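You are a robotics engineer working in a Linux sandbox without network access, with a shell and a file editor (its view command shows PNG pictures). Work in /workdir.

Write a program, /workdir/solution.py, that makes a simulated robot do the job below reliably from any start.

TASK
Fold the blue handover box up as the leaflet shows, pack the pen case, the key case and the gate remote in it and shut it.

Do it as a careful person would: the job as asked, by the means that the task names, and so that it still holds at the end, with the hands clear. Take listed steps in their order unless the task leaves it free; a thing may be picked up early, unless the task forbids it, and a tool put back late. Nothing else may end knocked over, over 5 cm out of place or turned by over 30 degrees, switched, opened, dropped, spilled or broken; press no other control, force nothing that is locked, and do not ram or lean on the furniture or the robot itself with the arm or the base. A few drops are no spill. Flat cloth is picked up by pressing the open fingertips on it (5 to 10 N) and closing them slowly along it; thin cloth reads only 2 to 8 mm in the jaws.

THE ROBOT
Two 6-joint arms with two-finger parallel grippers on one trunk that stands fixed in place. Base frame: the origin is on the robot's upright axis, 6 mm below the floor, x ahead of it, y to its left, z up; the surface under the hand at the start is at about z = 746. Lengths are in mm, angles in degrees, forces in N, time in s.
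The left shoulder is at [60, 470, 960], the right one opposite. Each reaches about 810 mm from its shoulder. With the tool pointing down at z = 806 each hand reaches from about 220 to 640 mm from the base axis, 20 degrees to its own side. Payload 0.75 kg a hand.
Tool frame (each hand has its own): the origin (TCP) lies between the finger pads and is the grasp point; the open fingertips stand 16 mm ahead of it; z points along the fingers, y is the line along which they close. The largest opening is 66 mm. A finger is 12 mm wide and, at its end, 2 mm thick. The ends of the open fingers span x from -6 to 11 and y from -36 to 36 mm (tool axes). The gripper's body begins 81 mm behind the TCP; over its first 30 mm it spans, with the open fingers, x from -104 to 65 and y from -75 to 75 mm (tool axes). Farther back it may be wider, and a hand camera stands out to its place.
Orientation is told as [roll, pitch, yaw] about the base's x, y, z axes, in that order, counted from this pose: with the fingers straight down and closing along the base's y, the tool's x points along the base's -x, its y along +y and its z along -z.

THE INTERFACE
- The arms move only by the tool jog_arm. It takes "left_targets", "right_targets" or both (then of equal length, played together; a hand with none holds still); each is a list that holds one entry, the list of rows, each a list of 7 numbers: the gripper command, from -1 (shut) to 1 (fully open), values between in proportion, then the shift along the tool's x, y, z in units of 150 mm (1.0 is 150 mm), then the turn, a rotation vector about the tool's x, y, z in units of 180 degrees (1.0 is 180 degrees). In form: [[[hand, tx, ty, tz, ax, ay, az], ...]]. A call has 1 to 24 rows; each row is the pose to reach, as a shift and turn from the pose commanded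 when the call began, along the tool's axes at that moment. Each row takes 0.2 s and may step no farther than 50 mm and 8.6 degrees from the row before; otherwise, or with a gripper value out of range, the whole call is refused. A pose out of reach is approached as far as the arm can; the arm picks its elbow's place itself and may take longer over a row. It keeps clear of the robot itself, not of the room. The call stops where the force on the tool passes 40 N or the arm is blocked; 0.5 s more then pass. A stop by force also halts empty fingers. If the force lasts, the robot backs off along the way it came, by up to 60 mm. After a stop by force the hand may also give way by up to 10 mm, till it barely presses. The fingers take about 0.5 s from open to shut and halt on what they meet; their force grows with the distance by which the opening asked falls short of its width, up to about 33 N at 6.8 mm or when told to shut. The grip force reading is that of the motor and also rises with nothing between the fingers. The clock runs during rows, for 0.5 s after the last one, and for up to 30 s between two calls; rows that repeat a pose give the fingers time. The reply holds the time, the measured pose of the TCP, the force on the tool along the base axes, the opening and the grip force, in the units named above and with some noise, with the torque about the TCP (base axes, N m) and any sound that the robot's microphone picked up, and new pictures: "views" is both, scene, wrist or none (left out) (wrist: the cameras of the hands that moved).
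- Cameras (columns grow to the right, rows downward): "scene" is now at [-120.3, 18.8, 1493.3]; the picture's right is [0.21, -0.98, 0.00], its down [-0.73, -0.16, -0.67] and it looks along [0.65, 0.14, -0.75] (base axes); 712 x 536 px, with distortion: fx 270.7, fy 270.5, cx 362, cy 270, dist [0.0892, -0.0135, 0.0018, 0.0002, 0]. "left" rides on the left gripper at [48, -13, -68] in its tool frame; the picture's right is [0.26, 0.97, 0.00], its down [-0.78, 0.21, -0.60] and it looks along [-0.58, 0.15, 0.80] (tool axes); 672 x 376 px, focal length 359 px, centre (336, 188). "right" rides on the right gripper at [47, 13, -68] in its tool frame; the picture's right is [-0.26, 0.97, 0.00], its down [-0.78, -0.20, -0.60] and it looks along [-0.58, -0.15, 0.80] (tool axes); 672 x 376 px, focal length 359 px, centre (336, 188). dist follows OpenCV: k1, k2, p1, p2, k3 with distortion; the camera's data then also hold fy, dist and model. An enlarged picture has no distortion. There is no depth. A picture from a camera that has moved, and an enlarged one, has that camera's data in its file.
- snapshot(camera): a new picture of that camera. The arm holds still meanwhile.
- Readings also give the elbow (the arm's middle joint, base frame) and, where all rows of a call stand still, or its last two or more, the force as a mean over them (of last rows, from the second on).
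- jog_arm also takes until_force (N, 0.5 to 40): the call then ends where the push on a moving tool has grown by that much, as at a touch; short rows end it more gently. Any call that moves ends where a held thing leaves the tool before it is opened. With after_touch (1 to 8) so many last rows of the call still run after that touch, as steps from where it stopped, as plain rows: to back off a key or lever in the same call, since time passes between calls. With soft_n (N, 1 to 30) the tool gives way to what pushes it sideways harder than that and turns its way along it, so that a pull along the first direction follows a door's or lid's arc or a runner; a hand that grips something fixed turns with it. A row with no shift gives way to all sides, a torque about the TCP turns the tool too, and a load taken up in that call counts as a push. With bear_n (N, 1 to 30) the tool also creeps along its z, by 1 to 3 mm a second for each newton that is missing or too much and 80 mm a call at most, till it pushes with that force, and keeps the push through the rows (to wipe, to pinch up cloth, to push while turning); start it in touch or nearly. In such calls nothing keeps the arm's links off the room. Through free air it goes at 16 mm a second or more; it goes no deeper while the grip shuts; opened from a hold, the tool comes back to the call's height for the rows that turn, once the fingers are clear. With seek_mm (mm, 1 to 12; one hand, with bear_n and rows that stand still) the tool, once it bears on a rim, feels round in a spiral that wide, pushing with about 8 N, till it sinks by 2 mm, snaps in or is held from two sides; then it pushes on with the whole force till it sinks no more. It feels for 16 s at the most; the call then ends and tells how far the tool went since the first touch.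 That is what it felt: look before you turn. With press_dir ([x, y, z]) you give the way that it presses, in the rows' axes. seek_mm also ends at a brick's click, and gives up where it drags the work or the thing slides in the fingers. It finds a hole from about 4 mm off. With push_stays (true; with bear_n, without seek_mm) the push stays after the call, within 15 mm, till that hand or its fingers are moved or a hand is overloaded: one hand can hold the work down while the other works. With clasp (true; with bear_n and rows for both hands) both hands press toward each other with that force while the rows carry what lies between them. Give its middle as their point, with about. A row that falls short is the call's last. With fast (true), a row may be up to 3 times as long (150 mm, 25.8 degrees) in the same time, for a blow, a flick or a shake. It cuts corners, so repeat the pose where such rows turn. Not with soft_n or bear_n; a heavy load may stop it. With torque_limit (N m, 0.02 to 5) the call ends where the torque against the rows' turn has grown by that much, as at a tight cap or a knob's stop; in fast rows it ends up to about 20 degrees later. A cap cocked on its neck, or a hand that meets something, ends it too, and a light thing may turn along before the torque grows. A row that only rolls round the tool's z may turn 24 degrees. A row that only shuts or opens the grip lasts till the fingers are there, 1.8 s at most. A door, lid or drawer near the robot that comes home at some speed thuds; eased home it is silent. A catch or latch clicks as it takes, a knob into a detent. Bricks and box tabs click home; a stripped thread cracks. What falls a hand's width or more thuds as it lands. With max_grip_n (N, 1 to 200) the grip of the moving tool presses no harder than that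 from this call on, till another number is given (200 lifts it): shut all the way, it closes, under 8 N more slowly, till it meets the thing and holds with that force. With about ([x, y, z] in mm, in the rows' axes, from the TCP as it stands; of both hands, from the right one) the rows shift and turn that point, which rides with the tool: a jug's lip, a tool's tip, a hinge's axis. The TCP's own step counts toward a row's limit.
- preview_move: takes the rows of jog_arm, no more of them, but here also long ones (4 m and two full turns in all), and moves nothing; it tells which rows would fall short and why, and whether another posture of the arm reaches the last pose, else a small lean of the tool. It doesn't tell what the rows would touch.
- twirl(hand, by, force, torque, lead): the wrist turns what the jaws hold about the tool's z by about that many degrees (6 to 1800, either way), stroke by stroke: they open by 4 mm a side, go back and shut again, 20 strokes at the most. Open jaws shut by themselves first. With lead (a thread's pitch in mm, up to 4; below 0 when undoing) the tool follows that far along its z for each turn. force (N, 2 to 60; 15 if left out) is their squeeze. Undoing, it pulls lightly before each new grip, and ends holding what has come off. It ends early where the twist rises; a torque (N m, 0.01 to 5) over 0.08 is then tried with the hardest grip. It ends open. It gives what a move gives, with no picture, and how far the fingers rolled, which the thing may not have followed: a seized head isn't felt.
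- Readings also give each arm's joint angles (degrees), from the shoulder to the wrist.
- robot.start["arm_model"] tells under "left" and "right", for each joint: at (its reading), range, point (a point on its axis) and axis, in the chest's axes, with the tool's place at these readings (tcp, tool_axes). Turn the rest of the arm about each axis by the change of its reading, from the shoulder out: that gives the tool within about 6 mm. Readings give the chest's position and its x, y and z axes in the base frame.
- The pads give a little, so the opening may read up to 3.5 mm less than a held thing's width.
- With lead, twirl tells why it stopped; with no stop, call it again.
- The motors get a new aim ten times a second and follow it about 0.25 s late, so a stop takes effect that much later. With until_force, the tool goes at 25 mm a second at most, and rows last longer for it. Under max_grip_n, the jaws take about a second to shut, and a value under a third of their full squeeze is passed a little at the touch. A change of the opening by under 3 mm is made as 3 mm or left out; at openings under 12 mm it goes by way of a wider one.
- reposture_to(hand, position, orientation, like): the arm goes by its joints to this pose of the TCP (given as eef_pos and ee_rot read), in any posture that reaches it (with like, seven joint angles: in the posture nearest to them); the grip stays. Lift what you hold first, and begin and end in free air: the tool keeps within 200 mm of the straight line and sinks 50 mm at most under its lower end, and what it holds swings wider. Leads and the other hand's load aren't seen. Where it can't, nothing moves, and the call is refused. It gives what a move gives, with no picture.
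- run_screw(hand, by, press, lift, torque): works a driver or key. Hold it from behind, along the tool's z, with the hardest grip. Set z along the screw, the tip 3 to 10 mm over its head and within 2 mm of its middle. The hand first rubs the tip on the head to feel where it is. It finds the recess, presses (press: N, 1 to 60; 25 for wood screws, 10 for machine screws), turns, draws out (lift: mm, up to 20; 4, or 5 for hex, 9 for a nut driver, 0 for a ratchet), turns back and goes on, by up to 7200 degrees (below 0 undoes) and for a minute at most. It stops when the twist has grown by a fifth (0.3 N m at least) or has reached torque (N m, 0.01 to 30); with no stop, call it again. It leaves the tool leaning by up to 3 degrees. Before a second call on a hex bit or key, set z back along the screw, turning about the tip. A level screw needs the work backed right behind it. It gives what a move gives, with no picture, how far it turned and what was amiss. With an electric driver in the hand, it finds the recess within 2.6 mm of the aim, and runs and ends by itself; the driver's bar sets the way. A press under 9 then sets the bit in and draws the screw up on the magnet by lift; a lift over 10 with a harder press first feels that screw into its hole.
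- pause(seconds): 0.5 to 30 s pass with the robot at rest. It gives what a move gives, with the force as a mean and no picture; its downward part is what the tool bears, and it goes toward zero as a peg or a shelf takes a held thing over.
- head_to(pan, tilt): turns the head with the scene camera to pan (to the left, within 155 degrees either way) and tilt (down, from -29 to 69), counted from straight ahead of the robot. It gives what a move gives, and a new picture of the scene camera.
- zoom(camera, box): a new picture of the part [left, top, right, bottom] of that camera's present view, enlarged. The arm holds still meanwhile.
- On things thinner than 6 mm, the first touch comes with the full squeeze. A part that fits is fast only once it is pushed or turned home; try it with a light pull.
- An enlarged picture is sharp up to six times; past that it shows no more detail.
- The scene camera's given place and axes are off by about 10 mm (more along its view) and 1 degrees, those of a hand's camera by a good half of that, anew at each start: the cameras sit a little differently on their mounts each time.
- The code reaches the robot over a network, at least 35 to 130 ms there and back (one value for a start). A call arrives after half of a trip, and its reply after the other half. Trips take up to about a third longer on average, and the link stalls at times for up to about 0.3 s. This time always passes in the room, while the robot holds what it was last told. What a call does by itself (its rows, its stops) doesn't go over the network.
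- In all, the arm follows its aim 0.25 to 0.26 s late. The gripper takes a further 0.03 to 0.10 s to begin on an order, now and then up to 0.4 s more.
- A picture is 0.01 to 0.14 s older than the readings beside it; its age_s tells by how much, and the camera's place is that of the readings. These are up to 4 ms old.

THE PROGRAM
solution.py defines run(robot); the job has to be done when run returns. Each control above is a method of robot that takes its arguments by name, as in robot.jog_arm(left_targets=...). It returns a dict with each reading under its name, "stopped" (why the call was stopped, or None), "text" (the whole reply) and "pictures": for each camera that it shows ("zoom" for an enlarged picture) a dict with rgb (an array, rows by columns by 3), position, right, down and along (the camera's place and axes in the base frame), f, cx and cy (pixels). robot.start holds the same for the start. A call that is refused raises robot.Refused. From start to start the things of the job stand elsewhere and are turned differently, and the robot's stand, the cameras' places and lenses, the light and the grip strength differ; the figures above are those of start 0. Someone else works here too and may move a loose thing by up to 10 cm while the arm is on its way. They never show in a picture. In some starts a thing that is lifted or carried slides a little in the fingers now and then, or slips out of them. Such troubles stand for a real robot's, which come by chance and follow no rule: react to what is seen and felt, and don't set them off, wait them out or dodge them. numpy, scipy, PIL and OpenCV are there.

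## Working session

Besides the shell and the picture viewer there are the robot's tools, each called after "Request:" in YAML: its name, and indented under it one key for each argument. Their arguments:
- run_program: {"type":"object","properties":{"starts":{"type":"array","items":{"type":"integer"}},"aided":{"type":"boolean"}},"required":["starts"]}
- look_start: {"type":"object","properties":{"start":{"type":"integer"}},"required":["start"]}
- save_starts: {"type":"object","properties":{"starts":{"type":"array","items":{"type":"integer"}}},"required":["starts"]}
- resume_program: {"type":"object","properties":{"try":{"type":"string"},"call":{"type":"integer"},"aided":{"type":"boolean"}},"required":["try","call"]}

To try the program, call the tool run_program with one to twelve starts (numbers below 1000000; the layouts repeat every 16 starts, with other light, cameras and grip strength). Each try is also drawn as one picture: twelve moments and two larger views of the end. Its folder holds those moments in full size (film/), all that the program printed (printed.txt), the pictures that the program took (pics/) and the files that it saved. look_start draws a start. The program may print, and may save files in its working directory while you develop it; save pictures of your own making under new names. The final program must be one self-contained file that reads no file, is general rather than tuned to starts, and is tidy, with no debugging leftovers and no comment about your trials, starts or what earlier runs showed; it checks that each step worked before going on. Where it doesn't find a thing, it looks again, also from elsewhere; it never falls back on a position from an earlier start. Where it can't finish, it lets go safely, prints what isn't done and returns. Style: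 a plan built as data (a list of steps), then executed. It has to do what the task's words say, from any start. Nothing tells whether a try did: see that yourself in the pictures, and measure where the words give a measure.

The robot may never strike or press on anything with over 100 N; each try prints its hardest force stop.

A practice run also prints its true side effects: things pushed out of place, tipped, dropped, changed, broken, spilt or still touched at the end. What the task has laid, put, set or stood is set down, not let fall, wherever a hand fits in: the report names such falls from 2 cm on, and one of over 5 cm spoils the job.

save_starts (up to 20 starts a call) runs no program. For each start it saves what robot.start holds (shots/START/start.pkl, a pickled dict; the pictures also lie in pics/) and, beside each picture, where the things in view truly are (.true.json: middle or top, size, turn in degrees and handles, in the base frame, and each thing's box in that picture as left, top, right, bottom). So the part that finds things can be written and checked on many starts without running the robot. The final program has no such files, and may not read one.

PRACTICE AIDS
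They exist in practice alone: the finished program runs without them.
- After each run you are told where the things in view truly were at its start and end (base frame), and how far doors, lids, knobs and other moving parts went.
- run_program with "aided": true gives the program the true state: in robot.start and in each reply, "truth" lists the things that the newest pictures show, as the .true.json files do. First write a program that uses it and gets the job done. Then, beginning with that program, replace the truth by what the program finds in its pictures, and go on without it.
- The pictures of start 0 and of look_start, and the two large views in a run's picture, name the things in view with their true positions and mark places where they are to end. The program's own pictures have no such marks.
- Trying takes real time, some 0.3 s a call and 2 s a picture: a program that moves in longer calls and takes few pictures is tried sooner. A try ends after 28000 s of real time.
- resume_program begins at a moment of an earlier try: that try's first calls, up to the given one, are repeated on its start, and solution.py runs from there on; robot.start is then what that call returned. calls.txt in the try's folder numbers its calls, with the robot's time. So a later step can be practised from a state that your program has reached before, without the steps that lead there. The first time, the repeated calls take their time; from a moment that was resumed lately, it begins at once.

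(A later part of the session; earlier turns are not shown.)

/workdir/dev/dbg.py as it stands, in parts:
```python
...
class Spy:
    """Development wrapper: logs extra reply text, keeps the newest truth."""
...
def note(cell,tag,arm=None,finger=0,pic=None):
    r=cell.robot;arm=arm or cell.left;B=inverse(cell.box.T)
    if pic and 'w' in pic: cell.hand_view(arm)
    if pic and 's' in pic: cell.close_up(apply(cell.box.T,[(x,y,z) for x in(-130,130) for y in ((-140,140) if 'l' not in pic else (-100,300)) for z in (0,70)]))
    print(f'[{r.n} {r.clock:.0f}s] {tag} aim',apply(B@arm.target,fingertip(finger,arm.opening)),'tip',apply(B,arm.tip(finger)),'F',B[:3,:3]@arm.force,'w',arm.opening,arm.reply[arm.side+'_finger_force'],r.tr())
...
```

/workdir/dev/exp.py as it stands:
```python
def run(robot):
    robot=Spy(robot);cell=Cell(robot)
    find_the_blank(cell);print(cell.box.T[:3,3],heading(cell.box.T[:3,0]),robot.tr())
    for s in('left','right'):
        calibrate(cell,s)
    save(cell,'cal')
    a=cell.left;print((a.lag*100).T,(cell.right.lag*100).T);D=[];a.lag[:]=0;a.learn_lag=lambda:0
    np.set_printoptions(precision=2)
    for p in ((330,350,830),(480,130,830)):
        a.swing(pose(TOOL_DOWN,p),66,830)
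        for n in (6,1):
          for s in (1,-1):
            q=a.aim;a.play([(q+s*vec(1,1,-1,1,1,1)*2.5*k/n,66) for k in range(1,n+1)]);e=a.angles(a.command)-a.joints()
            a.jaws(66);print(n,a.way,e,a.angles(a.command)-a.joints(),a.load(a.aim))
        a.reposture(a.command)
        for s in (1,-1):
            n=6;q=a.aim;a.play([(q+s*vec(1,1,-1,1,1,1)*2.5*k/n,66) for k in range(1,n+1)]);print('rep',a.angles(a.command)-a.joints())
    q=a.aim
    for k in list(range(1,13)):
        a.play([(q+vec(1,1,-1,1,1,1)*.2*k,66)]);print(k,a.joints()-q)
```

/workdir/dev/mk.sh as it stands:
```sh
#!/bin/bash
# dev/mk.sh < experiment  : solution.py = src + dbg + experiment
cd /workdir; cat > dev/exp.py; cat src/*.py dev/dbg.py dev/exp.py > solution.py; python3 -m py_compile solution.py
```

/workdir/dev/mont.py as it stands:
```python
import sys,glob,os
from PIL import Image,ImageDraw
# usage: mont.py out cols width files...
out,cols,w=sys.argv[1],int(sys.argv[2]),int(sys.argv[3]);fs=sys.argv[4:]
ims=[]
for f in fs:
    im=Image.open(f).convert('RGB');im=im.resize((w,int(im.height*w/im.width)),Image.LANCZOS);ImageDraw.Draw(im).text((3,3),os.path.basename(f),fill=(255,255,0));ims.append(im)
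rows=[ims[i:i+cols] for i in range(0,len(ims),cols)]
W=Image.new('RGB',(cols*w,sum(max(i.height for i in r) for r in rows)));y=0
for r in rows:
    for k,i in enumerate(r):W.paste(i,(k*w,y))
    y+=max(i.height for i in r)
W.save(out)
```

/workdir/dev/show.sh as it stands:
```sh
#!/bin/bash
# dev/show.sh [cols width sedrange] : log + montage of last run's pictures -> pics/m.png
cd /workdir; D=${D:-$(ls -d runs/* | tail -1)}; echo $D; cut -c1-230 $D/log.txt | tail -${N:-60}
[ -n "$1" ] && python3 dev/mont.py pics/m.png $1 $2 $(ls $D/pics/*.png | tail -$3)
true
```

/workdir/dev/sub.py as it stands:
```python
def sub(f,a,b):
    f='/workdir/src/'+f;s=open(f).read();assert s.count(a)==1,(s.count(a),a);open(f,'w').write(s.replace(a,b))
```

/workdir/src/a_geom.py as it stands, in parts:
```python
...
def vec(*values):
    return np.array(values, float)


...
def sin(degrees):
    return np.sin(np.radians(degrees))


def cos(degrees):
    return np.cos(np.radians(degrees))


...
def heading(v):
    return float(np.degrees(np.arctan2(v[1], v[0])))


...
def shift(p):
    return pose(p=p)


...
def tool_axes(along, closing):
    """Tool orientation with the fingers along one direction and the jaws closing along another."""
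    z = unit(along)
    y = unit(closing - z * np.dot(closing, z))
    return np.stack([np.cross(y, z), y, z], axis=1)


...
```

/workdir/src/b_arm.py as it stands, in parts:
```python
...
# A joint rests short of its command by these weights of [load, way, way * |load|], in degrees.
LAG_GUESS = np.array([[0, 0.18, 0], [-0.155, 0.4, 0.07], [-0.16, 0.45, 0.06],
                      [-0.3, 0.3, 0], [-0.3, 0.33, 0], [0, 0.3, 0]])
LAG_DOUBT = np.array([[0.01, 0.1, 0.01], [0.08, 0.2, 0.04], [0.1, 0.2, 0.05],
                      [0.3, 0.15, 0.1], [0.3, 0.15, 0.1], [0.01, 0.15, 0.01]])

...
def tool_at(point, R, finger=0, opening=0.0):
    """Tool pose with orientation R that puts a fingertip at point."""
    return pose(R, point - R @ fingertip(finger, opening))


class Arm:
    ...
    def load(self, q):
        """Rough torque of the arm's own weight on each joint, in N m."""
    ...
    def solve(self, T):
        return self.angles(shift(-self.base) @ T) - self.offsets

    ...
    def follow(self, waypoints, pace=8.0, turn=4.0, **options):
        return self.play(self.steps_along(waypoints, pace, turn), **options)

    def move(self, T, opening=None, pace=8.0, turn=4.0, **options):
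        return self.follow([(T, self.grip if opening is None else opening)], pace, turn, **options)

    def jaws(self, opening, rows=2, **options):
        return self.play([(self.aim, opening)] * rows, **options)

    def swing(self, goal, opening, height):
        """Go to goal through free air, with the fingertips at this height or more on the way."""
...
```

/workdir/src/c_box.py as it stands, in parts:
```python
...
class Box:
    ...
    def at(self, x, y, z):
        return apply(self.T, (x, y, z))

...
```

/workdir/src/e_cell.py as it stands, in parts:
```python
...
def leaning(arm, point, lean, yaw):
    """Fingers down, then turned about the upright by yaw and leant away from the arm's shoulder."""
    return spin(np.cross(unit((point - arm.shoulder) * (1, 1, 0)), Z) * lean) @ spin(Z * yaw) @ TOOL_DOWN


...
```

View /workdir/pics/leaf.png

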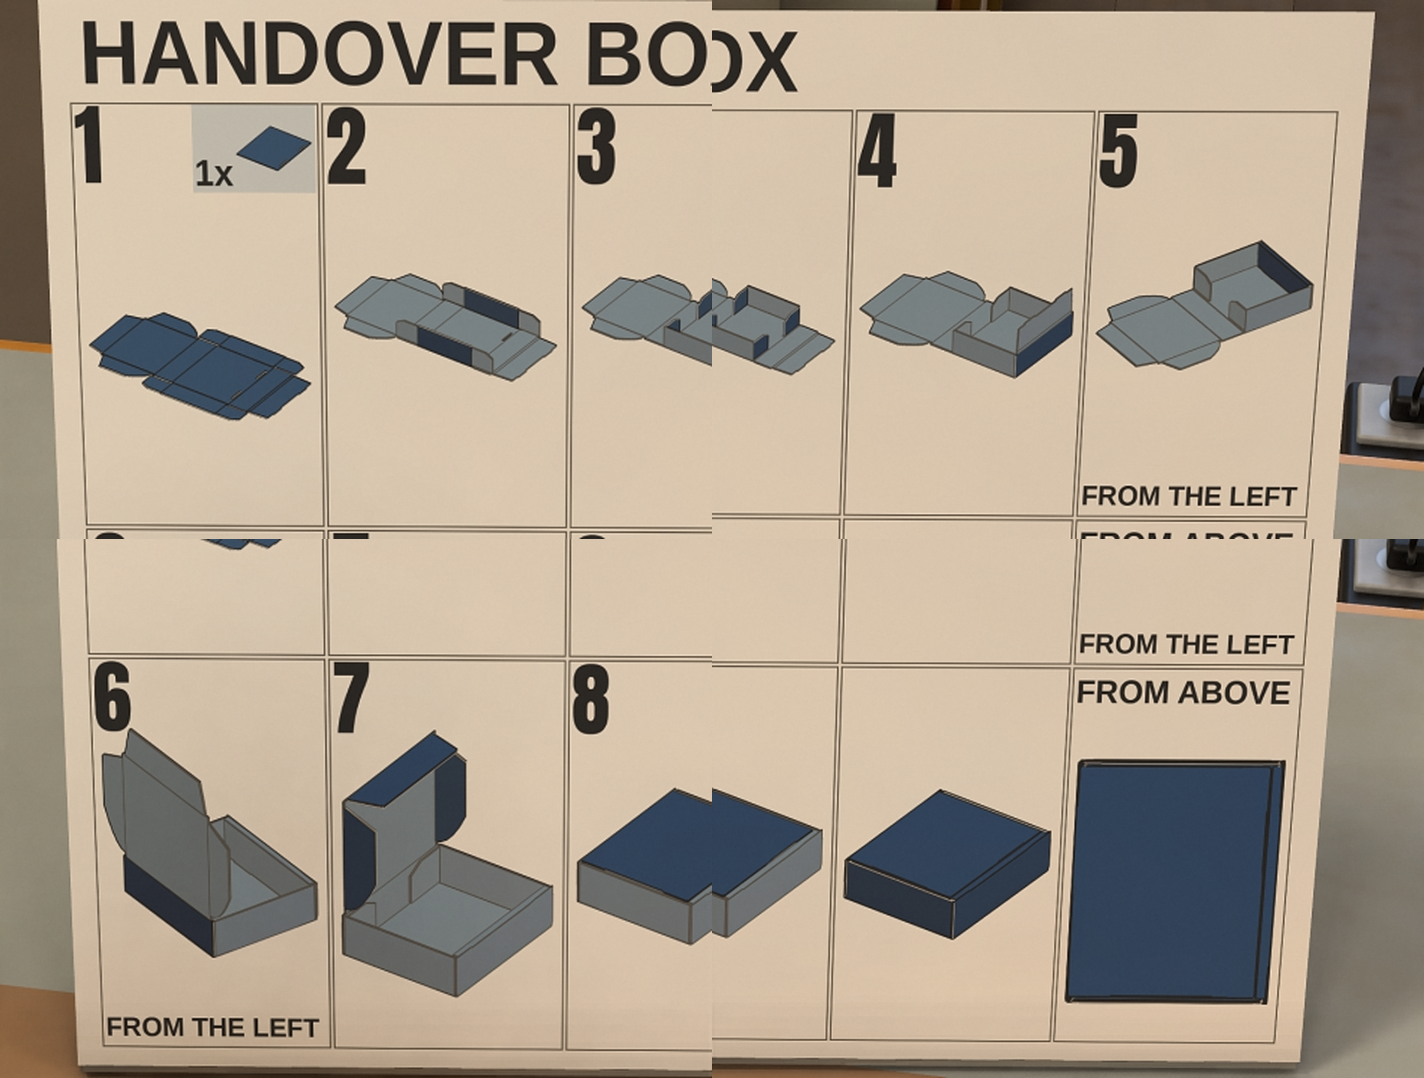

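View /workdir/pics/maps.png

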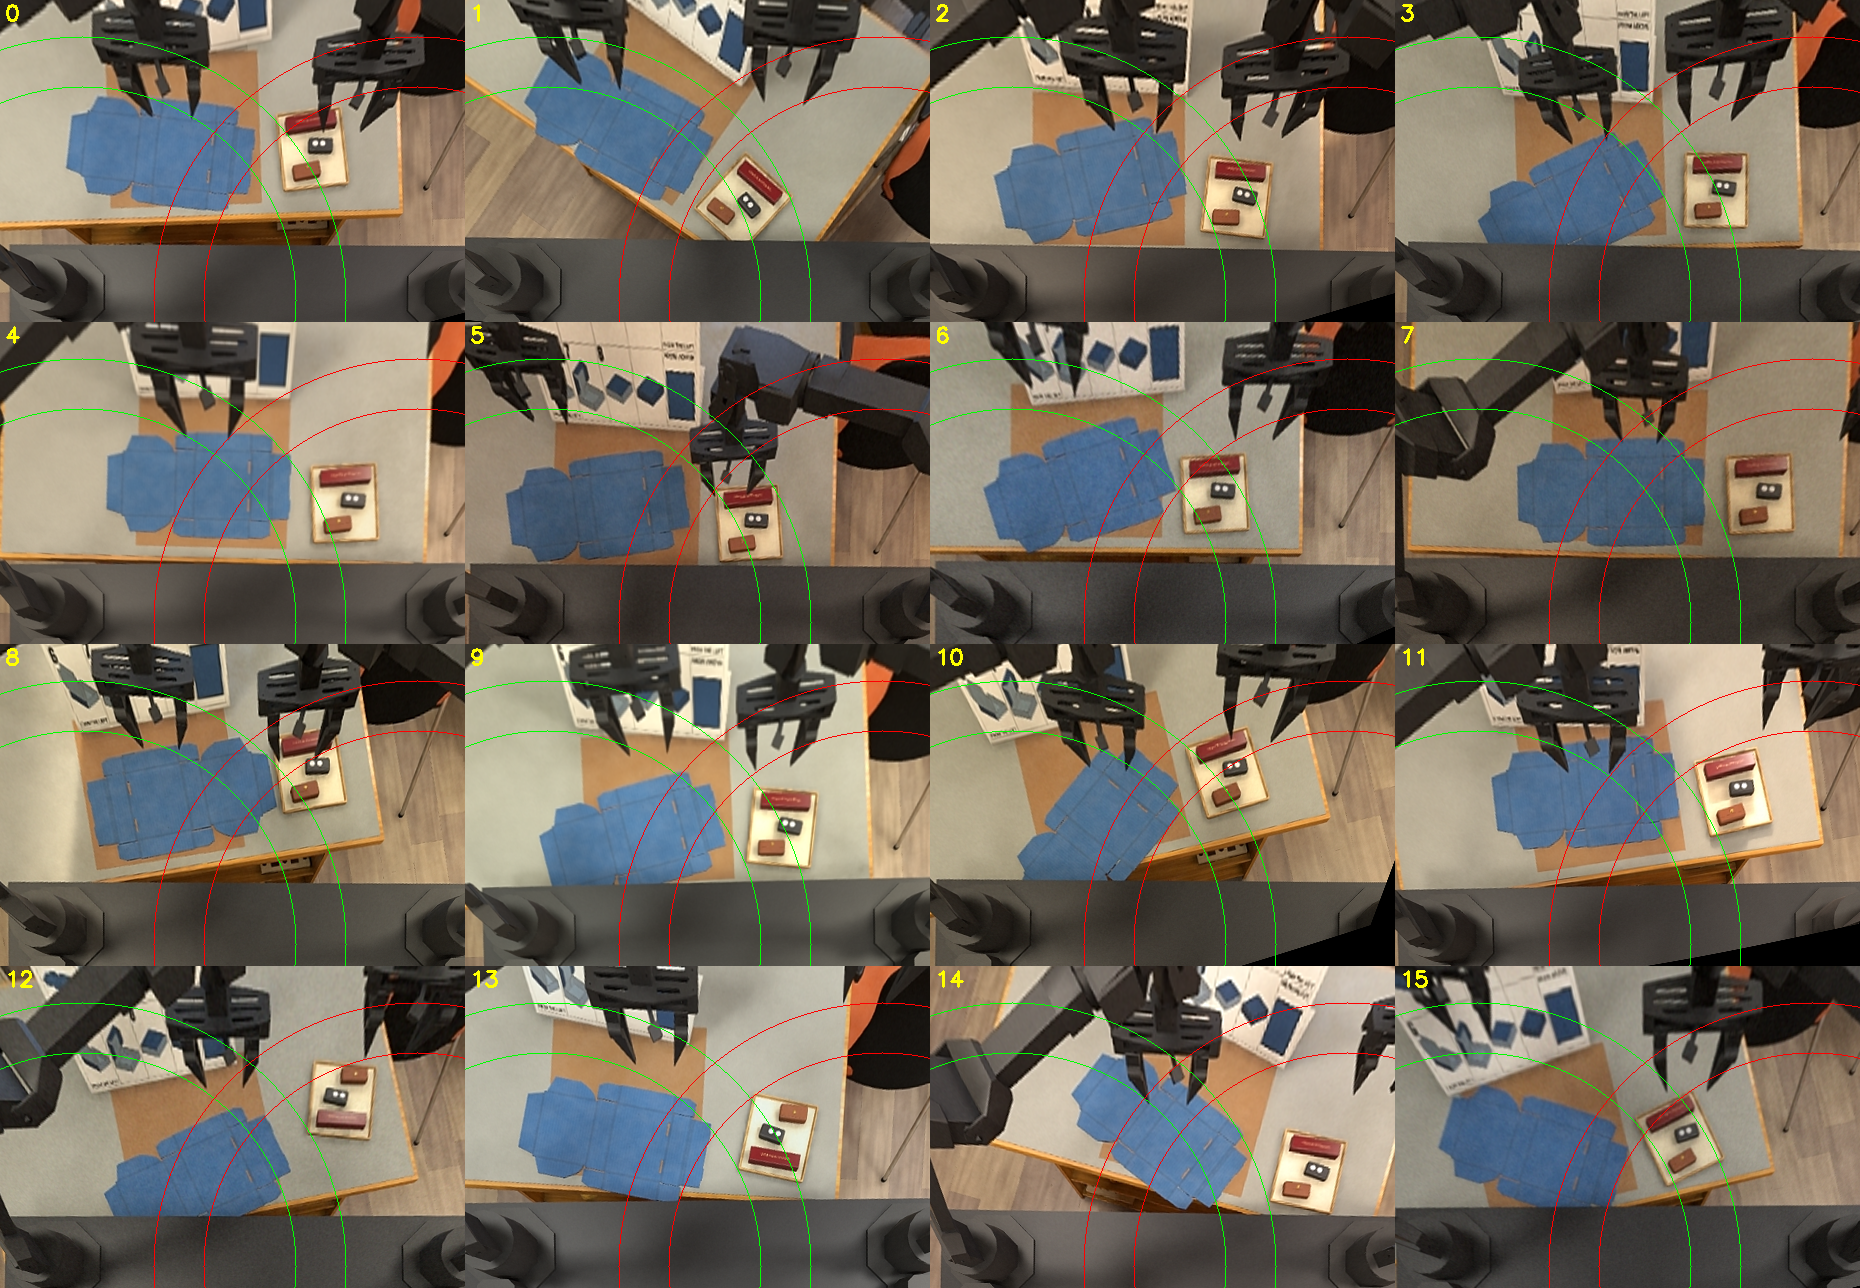

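View /workdir/pics/blank.png

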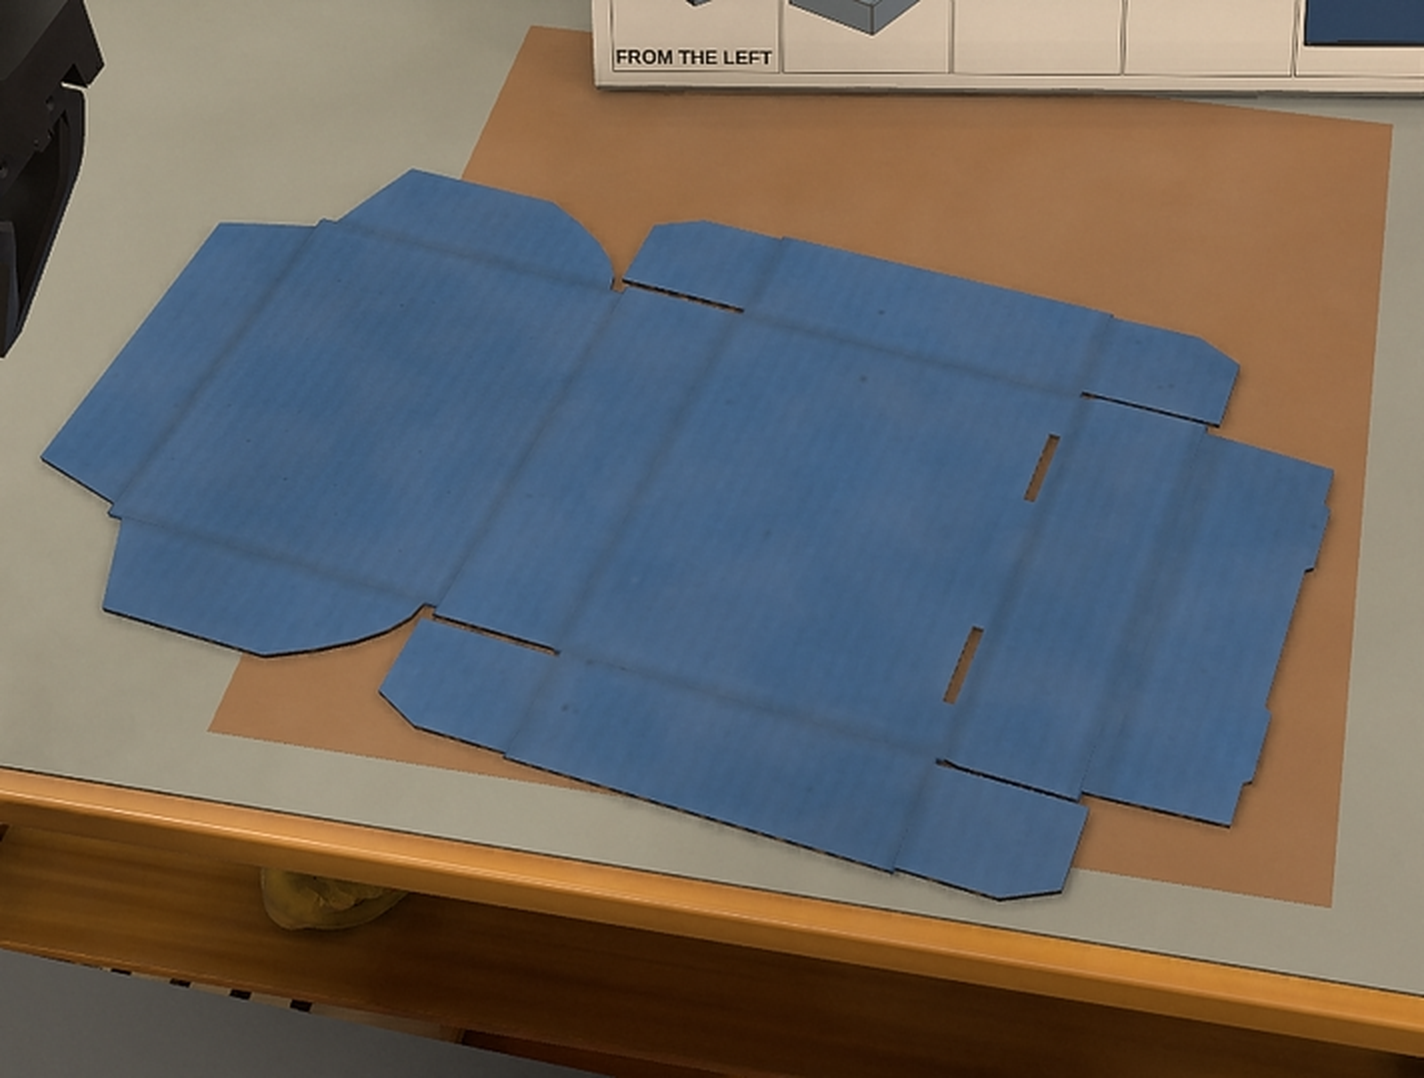

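```bash
cd /workdir && python3 - <<'E'
exec(open('/workdir/dev/sub.py').read())
sub('b_arm.py','''LAG_GUESS = np.array([[0, 0.18, 0], [-0.155, 0.4, 0.07], [-0.16, 0.45, 0.06],
                      [-0.3, 0.3, 0], [-0.3, 0.33, 0], [0, 0.3, 0]])
LAG_DOUBT = np.array([[0.01, 0.1, 0.01], [0.08, 0.2, 0.04], [0.1, 0.2, 0.05],
                      [0.3, 0.15, 0.1], [0.3, 0.15, 0.1], [0.01, 0.15, 0.01]])''','''LAG_GUESS = np.array([[0, 0.15, 0], [-0.155, 0.25, 0.09], [-0.13, 0.15, 0.13],
                      [-0.3, 0.15, 0], [-0.3, 0.25, 0], [0, 0.2, 0]])
LAG_DOUBT = np.array([[0.01, 0.03, 0.01], [0.04, 0.1, 0.03], [0.05, 0.1, 0.04],
                      [0.2, 0.04, 0.05], [0.2, 0.04, 0.05], [0.01, 0.04, 0.01]])''')
E
bash dev/mk.sh <<'E'
def run(robot):
    robot=Spy(robot);cell=load(robot,'010_start0/state_cal.pkl');a,b=cell.left,cell.right;B=cell.box.T
    for m in(a,b): m.lag=LAG_GUESS.copy();m.lag_cov=np.array([np.diag(d**2) for d in LAG_DOUBT])
    p=cell.box.at(10,-55,1.5);R=leaning(b,p,50,heading(p-b.shoulder))
    b.swing(tool_at(p+Z*12,R),0,cell.table+100);note(cell,'R above',b)
    for z in (5,1,-2,-5,-8):
        b.move(tool_at(p+Z*z,R),pace=1.5);note(cell,f'R {z}',b)
    th=30;R=B[:3,:3]@tool_axes(vec(sin(th),0,-cos(th)),X);print(a.solve(tool_at(cell.box.at(-152,20,10),R,-1,66)))
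    P=lambda x,z:tool_at(cell.box.at(x,20,z),R,-1,66)
    a.swing(P(-151,12),66,cell.table+100);note(cell,'L above',a,-1,'w')
    for z in (5,2,0,-1.5,-3):
        a.move(P(-151,z),pace=1);note(cell,f'L {z}',a,-1)
    for x in (-147,-144,-141):
        a.move(P(x,-2),pace=1);note(cell,f'L x{x}',a,-1,'w' if x==-141 else None)
    for f in (5,10,20,30,45):
        a.move(P(-94-46*cos(f),-1+46*sin(f)),pace=1.5);note(cell,f'L f{f}',a,-1,'ws' if f in(20,45) else None)
    a.move(P(-160,35),pace=4);note(cell,'off',a,-1,'s')
E
```

```text
(no output)
```

Request:
resume_program:
  try: "010_start0"
  call: 40
  aided: true

```text
start 0: the program ran to its end; ended at 134 s after 30 calls; force stops 1, the hardest at 41 N; side effects: keybox is still touched; picture: runs/011_start0/film.png
truly, at the start (base frame, mm): blue handover box middle [463.0, 194.0, 748.0], turned -6.0 degrees; pen case middle [538.0, -149.0, 761.0], turned -81.0 degrees; blue handover box inside top [464.0, 196.0, 749.0], turned -6.0 degrees; key case middle [408.0, -139.0, 761.0], turned -78.0 degrees; gate remote middle [477.0, -176.0, 760.0], turned -90.0 degrees; blue handover box left front ear middle [333.0, 103.0, 748.0], turned to -0.0 degrees (shut 90.0, open 0.0); blue handover box left side middle [344.0, 207.0, 748.0], turned to 0.0 degrees (shut 90.0, open 0.0); handover goods tray middle [475.0, -156.0, 751.0], turned -83.0 degrees; blue handover box front wall middle [452.0, 90.0, 748.0], turned to -0.0 degrees (shut 90.0, open 0.0); blue handover box wall top middle [449.0, 61.0, 748.0], turned to -0.0 degrees (shut 90.0, open 0.0); blue handover box left back ear middle [356.0, 311.0, 748.0], turned to 0.0 degrees (shut 90.0, open 0.0); blue handover box inner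 wall middle [446.0, 33.0, 748.0], turned to -0.0 degrees (shut 90.0, open 0.0); blue handover box back wall middle [475.0, 298.0, 748.0], turned to -0.0 degrees (shut 90.0, open 0.0); blue handover box right front ear middle [571.0, 77.0, 748.0], turned to -0.0 degrees (shut 90.0, open 0.0); blue handover box right side middle [582.0, 181.0, 748.0], turned to 0.0 degrees (shut 90.0, open 0.0); blue handover box left lid wing middle [377.0, 412.0, 748.0], turned to 0.0 degrees (shut 90.0, open 0.0)
truly, at the end (base frame, mm): blue handover box middle [468.0, 193.0, 748.0], turned -6.0 degrees; pen case middle [538.0, -149.0, 761.0], turned -81.0 degrees; blue handover box inside top [468.0, 195.0, 750.0], turned -6.0 degrees; key case middle [408.0, -139.0, 761.0], turned -78.0 degrees; gate remote middle [477.0, -176.0, 760.0], turned -90.0 degrees; blue handover box front wall middle [458.0, 89.0, 748.0], turned to 0.0 degrees (shut 90.0, open 0.0); blue handover box left side middle [349.0, 205.0, 748.0], turned to 0.0 degrees (shut 90.0, open 0.0); blue handover box wall top middle [455.0, 60.0, 748.0], turned to -0.0 degrees (shut 90.0, open 0.0); blue handover box inner wall middle [452.0, 32.0, 748.0], turned to -0.0 degrees (shut 90.0, open 0.0); blue handover box left back ear middle [360.0, 309.0, 748.0], turned to 0.0 degrees (shut 90.0, open 0.0); blue handover box right front ear middle [577.0, 77.0, 748.0], turned to 0.0 degrees (shut 90.0, open 0.0); blue handover box left front ear middle [339.0, 101.0, 748.0], turned to 0.0 degrees (shut 90.0, open 0.0); blue handover box right side middle [587.0, 181.0, 748.0], turned to 0.0 degrees (shut 90.0, open 0.0); blue handover box back wall middle [479.0, 298.0, 748.0], turned to -0.0 degrees (shut 90.0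, open 0.0); blue handover box right back ear middle [597.0, 285.0, 748.0], turned to 0.0 degrees (shut 90.0, open 0.0); blue handover box lid middle [489.0, 397.0, 748.0], turned to 0.0 degrees (shut 90.0, open 0.0)
truly, parts that move: blue handover box left front ear turns from 90 (shut) to 0 (open) degrees: -0 at the start, -0 to -0 on the way, 0 at the end; blue handover box left side turns from 90 (shut) to 0 (open) degrees: 0 at the start, 0 to 0 on the way, 0 at the end; blue handover box front wall turns from 90 (shut) to 0 (open) degrees: -0 at the start, -0 to -0 on the way, 0 at the end; blue handover box wall top turns from 90 (shut) to 0 (open) degrees: -0 at the start, -0 to -0 on the way, -0 at the end; blue handover box left back ear turns from 90 (shut) to 0 (open) degrees: 0 at the start, 0 to 0 on the way, 0 at the end; blue handover box inner wall turns from 90 (shut) to 0 (open) degrees: -0 at the start, -0 to -0 on the way, -0 at the end; blue handover box back wall turns from 90 (shut) to 0 (open) degrees: -0 at the start, -0 to -0 on the way, -0 at the end; blue handover box right front ear turns from 90 (shut) to 0 (open) degrees: -0 at the start, -0 to -0 on the way, 0 at the end
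```

```bash
cd /workdir && dev/show.sh 3 600 7
```

```text
runs/011_start0
[42 96s] R above aim [ 10.  -55.   13.5] tip [  8.  -53.5  15. ] F [-2.4 -5.2  4. ] w 0.0 25.8 box[463, 194, 748],-6,t0 
[43 98s] R 5 aim [ 10.  -55.    6.5] tip [  8.1 -53.5   6.4] F [-4.1 -8.9  2.8] w 0.0 25.9 box[463, 194, 748],-6,t0 
[44 99s] R 1 aim [ 10.  -55.    2.5] tip [  8.8 -52.2   5.5] F [-1.4 -2.9  2.7] w 0.0 26.5 box[463, 194, 748],-6,t0 
[45 100s] R -2 aim [ 10.  -55.   -0.5] tip [  9.3 -51.4   5.4] F [-4.  -7.6  5.2] w 0.0 25.8 box[463, 194, 748],-6,t0 
[46 101s] R -5 aim [ 10.  -55.   -3.5] tip [  9.9 -50.    5.5] F [-3.8 -8.3  6.8] w 0.0 25.5 box[463, 194, 748],-6,t0 
[47 102s] R -8 aim [ 10.  -55.   -6.5] tip [ 10.8 -48.3   5.4] F [-3.1 -7.1  7.7] w 0.0 26.3 box[463, 194, 748],-6,t0 
[-52.7  18.5 133.4  72.4  22.8 -26. ]
[50 109s] L above aim [-151.   20.   12.] tip [-153.1   20.    11. ] F [-0.6 -1.7  1.9] w 66.0 0.1 box[463, 194, 748],-6,t0 
[51 112s] L 5 aim [-151.   20.    5.] tip [-152.1   21.     3.1] F [ 0.3 -0.5  1.5] w 66.0 0.1 box[463, 194, 748],-6,t0 
[52 113s] L 2 aim [-151.   20.    2.] tip [-152.9   21.3    0.4] F [-1.2  0.4  2.4] w 66.0 0.0 box[463, 194, 748],-6,t0 
[53 114s] L 0 aim [-151.   20.   -0.] tip [-152.7   21.3    0.3] F [-5.4  4.4  9.3] w 66.0 0.0 box[463, 194, 748],-6,t0 
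[54 115s] L -1.5 aim [-151.    20.    -1.5] tip [-152.5   21.3    0.2] F [-9.6  6.8 16.7] w 66.0 0.2 box[463, 194, 748],-6,t0 
[55 116s] L -3 aim [-151.   20.   -3.] tip [-152.1   21.    -0. ] F [-13.1   9.8  24.9] w 66.0 0.1 box[463, 194, 748],-6,t0 
[56 117s] L x-147 aim [-147.   20.   -2.] tip [-151.9   20.8    0. ] F [-16.1   9.1  22.2] w 66.0 0.0 box[463, 194, 748],-6,t0 
  TXT 57 stopped in row 4 (left hand): the force on the tool passed its limit at 41 N (the readings are from after the stop); the commanded pose is now the measured one
[57 119s] L x-144 aim [-151.    20.3    0.2] tip [-151.    20.3    0.2] F [-1.4 -0.1  3. ] w 65.7 0.0 box[463, 194, 748],-6,t0 
[59 122s] L x-141 aim [-141.   20.   -2.] tip [-139.2   15.4    2.6] F [-4.7  2.4  5.6] w 66.0 0.3 box[468, 193, 748],-6,t0 
[60 123s] L f5 aim [-139.8   20.     3. ] tip [-135.5   16.4    7.8] F [ 0.6 -0.4 -4.2] w 66.0 0.0 box[468, 193, 748],-6,t0 
[61 125s] L f10 aim [-139.3   20.     7. ] tip [-135.    15.8   13.4] F [ 1.9 -0.3 -4.1] w 66.0 0.2 box[468, 193, 748],-6,t0 
[64 126s] L f20 aim [-137.2   20.    14.7] tip [-134.7   17.2   19.3] F [-0.1  0.6 -4.6] w 66.0 0.0 box[468, 193, 748],-6,t0 
[65 129s] L f30 aim [-133.8   20.    22. ] tip [-130.8   17.6   26.5] F [ 1.   0.6 -3.2] w 66.0 0.1 box[468, 193, 748],-6,t0 
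[68 131s] L f45 aim [-126.5   20.    31.5] tip [-123.7   18.2   37.2] F [ 0.8  0.1 -3.5] w 66.0 0.0 box[468, 193, 748],-6,t0 
[70 134s] off aim [-160.   20.   35.] tip [-155.8   17.1   40. ] F [ 3.7 -2.1 -3.3] w 66.0 0.0 box[468, 193, 748],-6,t0 
```

View /workdir/pics/m.png

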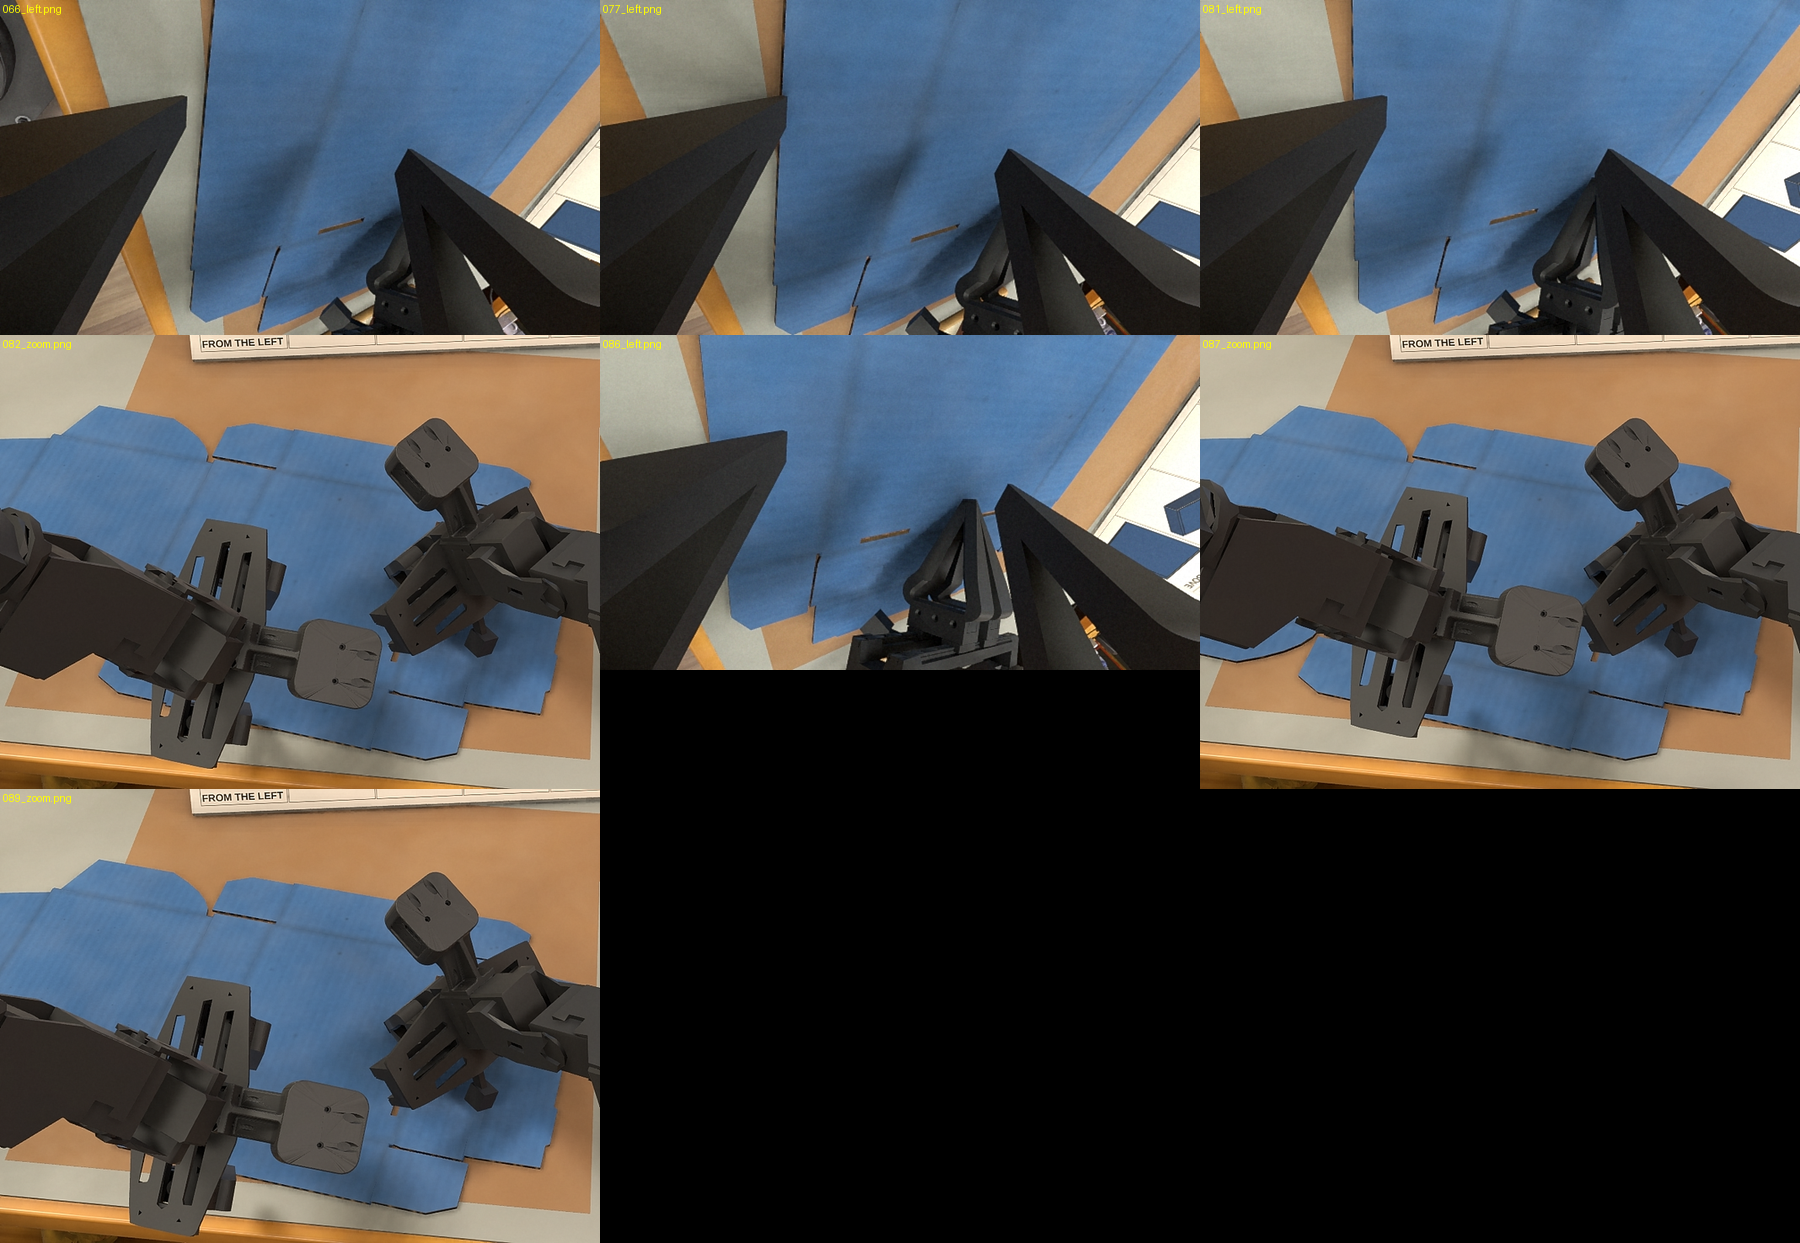

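```bash
cd /workdir
bash dev/mk.sh <<'E'
def run(robot):
    robot=Spy(robot);cell=load(robot,'010_start0/state_cal.pkl');a,b=cell.left,cell.right;B=cell.box.T
    for m in(a,b): m.lag=LAG_GUESS.copy();m.lag_cov=np.array([np.diag(d**2) for d in LAG_DOUBT])
    def P(x,z,th,w): return tool_at(cell.box.at(x,0,z),B[:3,:3]@tool_axes(vec(sin(th),0,-cos(th)),X),1,w)
    print(a.solve(P(-83,2,2.3,66)),a.solve(P(-83,2,-40,66)))
    a.swing(P(-83,12,2.3,66),66,cell.table+100);note(cell,'L above',a,1,'w')
    a.move(P(-83,4,2.3,66),pace=1);note(cell,'L 4',a,1)
    a.jaws(66,rows=6,bear_n=4);note(cell,'bear',a,1,'w');print({k:v for k,v in a.reply.items() if k not in('pictures','truth','text')})
    a.jaws(59,rows=4);note(cell,'close',a,1,'w')
    x=-86.5
    for th in (-3,-10,-20,-30,-40):
        a.follow([(P(x,4,t,59+t*.04),59+t*.04) for t in np.linspace(th+6,th,4)],turn=1.5,pace=2);note(cell,f'roll {th}',a,1,'w' if th in (-10,-40) else None)
    a.jaws(66);note(cell,'open',a,1,'w')
    a.move(shift(Z*50)@a.target);note(cell,'up',a,1,'w')
E
```

```text
(no output)
```

Request:
resume_program:
  try: "010_start0"
  call: 40
  aided: true

```text
start 0: the program ran to its end; ended at 115 s after 19 calls; force stops 0; side effects: none; picture: runs/012_start0/film.png
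truly, at the start (base frame, mm): blue handover box middle [463.0, 194.0, 748.0], turned -6.0 degrees; pen case middle [538.0, -149.0, 761.0], turned -81.0 degrees; blue handover box inside top [464.0, 196.0, 749.0], turned -6.0 degrees; key case middle [408.0, -139.0, 761.0], turned -78.0 degrees; gate remote middle [477.0, -176.0, 760.0], turned -90.0 degrees; blue handover box left front ear middle [333.0, 103.0, 748.0], turned to -0.0 degrees (shut 90.0, open 0.0); blue handover box left side middle [344.0, 207.0, 748.0], turned to 0.0 degrees (shut 90.0, open 0.0); handover goods tray middle [475.0, -156.0, 751.0], turned -83.0 degrees; blue handover box front wall middle [452.0, 90.0, 748.0], turned to -0.0 degrees (shut 90.0, open 0.0); blue handover box wall top middle [449.0, 61.0, 748.0], turned to -0.0 degrees (shut 90.0, open 0.0); blue handover box left back ear middle [356.0, 311.0, 748.0], turned to 0.0 degrees (shut 90.0, open 0.0); blue handover box inner wall middle [446.0, 33.0, 748.0], turned to -0.0 degrees (shut 90.0, open 0.0); blue handover box back wall middle [475.0, 298.0, 748.0], turned to -0.0 degrees (shut 90.0, open 0.0); blue handover box right front ear middle [571.0, 77.0, 748.0], turned to -0.0 degrees (shut 90.0, open 0.0); blue handover box right side middle [582.0, 181.0, 748.0], turned to 0.0 degrees (shut 90.0, open 0.0); blue handover box left lid wing middle [377.0, 412.0, 748.0], turned to 0.0 degrees (shut 90.0, open 0.0)
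truly, at the end (base frame, mm): blue handover box middle [463.0, 194.0, 748.0], turned -6.0 degrees; pen case middle [538.0, -149.0, 761.0], turned -81.0 degrees; key case middle [408.0, -139.0, 761.0], turned -78.0 degrees; gate remote middle [477.0, -176.0, 760.0], turned -90.0 degrees; blue handover box left side middle [344.0, 207.0, 748.0], turned to 0.1 degrees (shut 90.0, open 0.0); blue handover box left front ear middle [333.0, 102.0, 748.0], turned to 0.0 degrees (shut 90.0, open 0.0); blue handover box left back ear middle [356.0, 310.0, 748.0], turned to 0.1 degrees (shut 90.0, open 0.0); blue handover box front wall middle [452.0, 90.0, 748.0], turned to 0.0 degrees (shut 90.0, open 0.0); blue handover box back wall middle [475.0, 298.0, 748.0], turned to 0.0 degrees (shut 90.0, open 0.0); blue handover box wall top middle [449.0, 61.0, 748.0], turned to 0.0 degrees (shut 90.0, open 0.0); blue handover box inner wall middle [446.0, 33.0, 748.0], turned to 0.0 degrees (shut 90.0, open 0.0); blue handover box left lid wing middle [377.0, 412.0, 748.0], turned to 0.0 degrees (shut 90.0, open 0.0); blue handover box right side middle [582.0, 181.0, 748.0], turned to 0.0 degrees (shut 90.0, open 0.0); blue handover box lid middle [485.0, 397.0, 748.0], turned to -0.0 degrees (shut 90.0, open 0.0); blue handover box right front ear middle [571.0, 76.0, 748.0], turned to 0.0 degrees (shut 90.0, open 0.0); blue handover box right back ear middle [593.0, 284.0, 748.0], turned to 0.0 degrees (shut 90.0, open 0.0)
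truly, parts that move: blue handover box left front ear turns from 90 (shut) to 0 (open) degrees: -0 at the start, -0 to -0 on the way, 0 at the end; blue handover box left side turns from 90 (shut) to 0 (open) degrees: 0 at the start, 0 to 0.1 on the way, 0.1 at the end; blue handover box front wall turns from 90 (shut) to 0 (open) degrees: -0 at the start, -0 to -0 on the way, 0 at the end; blue handover box wall top turns from 90 (shut) to 0 (open) degrees: -0 at the start, -0 to -0 on the way, 0 at the end; blue handover box left back ear turns from 90 (shut) to 0 (open) degrees: 0 at the start, 0 to 0.1 on the way, 0.1 at the end; blue handover box inner wall turns from 90 (shut) to 0 (open) degrees: -0 at the start, -0 to -0 on the way, 0 at the end; blue handover box back wall turns from 90 (shut) to 0 (open) degrees: -0 at the start, -0 to -0 on the way, 0 at the end; blue handover box right front ear turns from 90 (shut) to 0 (open) degrees: -0 at the start, -0 to -0 on the way, 0 at the end
```

```bash
cd /workdir && dev/show.sh 3 500 6; grep -a "^{" $(ls -d runs/* | tail -1)/log.txt
```

```text
runs/012_start0
[-43.1  28.4 112.1   0.9  38.1  50.2] [-32.6  50.6  73.6 -18.2  92.9  67.3]
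[43 93s] L above aim [-83.  -0.  12.] tip [-85.1  -1.1  10.8] F [ 1.  -1.5  3.1] w 66.0 0.0 box[463, 194, 748],-6,t0 
[44 95s] L 4 aim [-83.   0.   4.] tip [-84.2  -0.6   3.7] F [ 0.2 -0.2  2. ] w 66.0 0.0 box[463, 194, 748],-6,t0 
[46 97s] bear aim [-83.1   0.    4. ] tip [-83.7  -0.7   2.3] F [-3.4  0.9  8. ] w 65.7 0.1 box[464, 194, 748],-6,t0 
{'stopped': None, 'clock': 97.1, 'left_eef_pos': [346.2, 203.7, 764.4], 'left_ee_rot': [1.6, -0.7, -93.9], 'left_contact_force': [-3.3, 1.3, 8.0], 'left_mean force': [-1.82, 1.35, 7.14], 'left_torque': [0.02, -0.22, 0.05], 'left_o
[48 99s] close aim [-86.6   0.    3.9] tip [-86.6  -0.5   2.4] F [-2.3  2.3  5.2] w 58.7 0.8 box[462, 194, 748],-6,t0 
[49 101s] roll -3 aim [-86.6  -0.    4. ] tip [-86.5  -0.2   2.7] F [-3.8  2.6  1.4] w 58.7 0.1 box[462, 194, 748],-6,t0 
[51 103s] roll -10 aim [-86.5   0.    4. ] tip [-85.8  -0.8   3.1] F [-4.   1.2  2.4] w 58.7 0.0 box[462, 194, 748],-6,t0 
[52 106s] roll -20 aim [-86.3   0.    3.9] tip [-85.5  -1.1   3.3] F [-4.2  3.2  1.4] w 58.7 0.1 box[462, 194, 748],-6,t0 
[53 108s] roll -30 aim [-86.2   0.    3.8] tip [-85.3  -1.1   3.6] F [-6.8  3.7  4. ] w 58.4 0.0 box[462, 194, 748],-6,t0 
[55 110s] roll -40 aim [-86.1   0.    3.7] tip [-84.8  -1.3   3.9] F [-5.   1.1  4. ] w 58.4 0.1 box[462, 194, 748],-6,t0 
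[57 113s] open aim [-83.6  -0.    1.6] tip [-83.6  -1.3   3.5] F [-2.2  0.9  6.4] w 65.0 0.0 box[463, 194, 748],-6,t0 
[59 115s] up aim [-83.2  -0.   51.2] tip [-82.4  -0.7  51.4] F [ 0.2 -0.1 -3. ] w 66.0 0.1 box[463, 194, 748],-6,t0 
{'stopped': None, 'clock': 97.1, 'left_eef_pos': [346.2, 203.7, 764.4], 'left_ee_rot': [1.6, -0.7, -93.9], 'left_contact_force': [-3.3, 1.3, 8.0], 'left_mean force': [-1.82, 1.35, 7.14], 'left_torque': [0.02, -0.22, 0.05], 'left_opening': 65.7, 'left_finger_force': 0.1, 'left_joint angles': [43.2, 28.3, 0.0, 112.3, -0.9, 37.8, -50.0], 'left_elbow': [202.2, 336.8, 1196.1], 'right_eef_pos': [308.6, -529.4, 1069.6], 'right_ee_rot': [-0.2, 0.0, 0.1], 'right_contact_force': [4.3, -0.6, 1.2], 'right_mean force': [4.28, -0.73, 1.35], 'right_torque': [-0.03, -0.11, 0.01], 'right_opening': 66.0, 'right_finger_force': 0.1, 'right_joint angles': [-13.3, -19.6, 0.0, 108.3, -0.2, 91.3, -13.4], 'right_elbow': [17.0, -459.9, 1263.0], "left joints allow a turn about the tool's z of": [120.0, -220.0], 'chest position': [-0.1, -0.0, 960.0], 'chest axes': [[1.0, 0.0, 0.0001], [0.0, 1.0, 0.0], [-0.0001, 0.0, 1.0]], 'head pan, tilt': [8.0, 47.9]}
```

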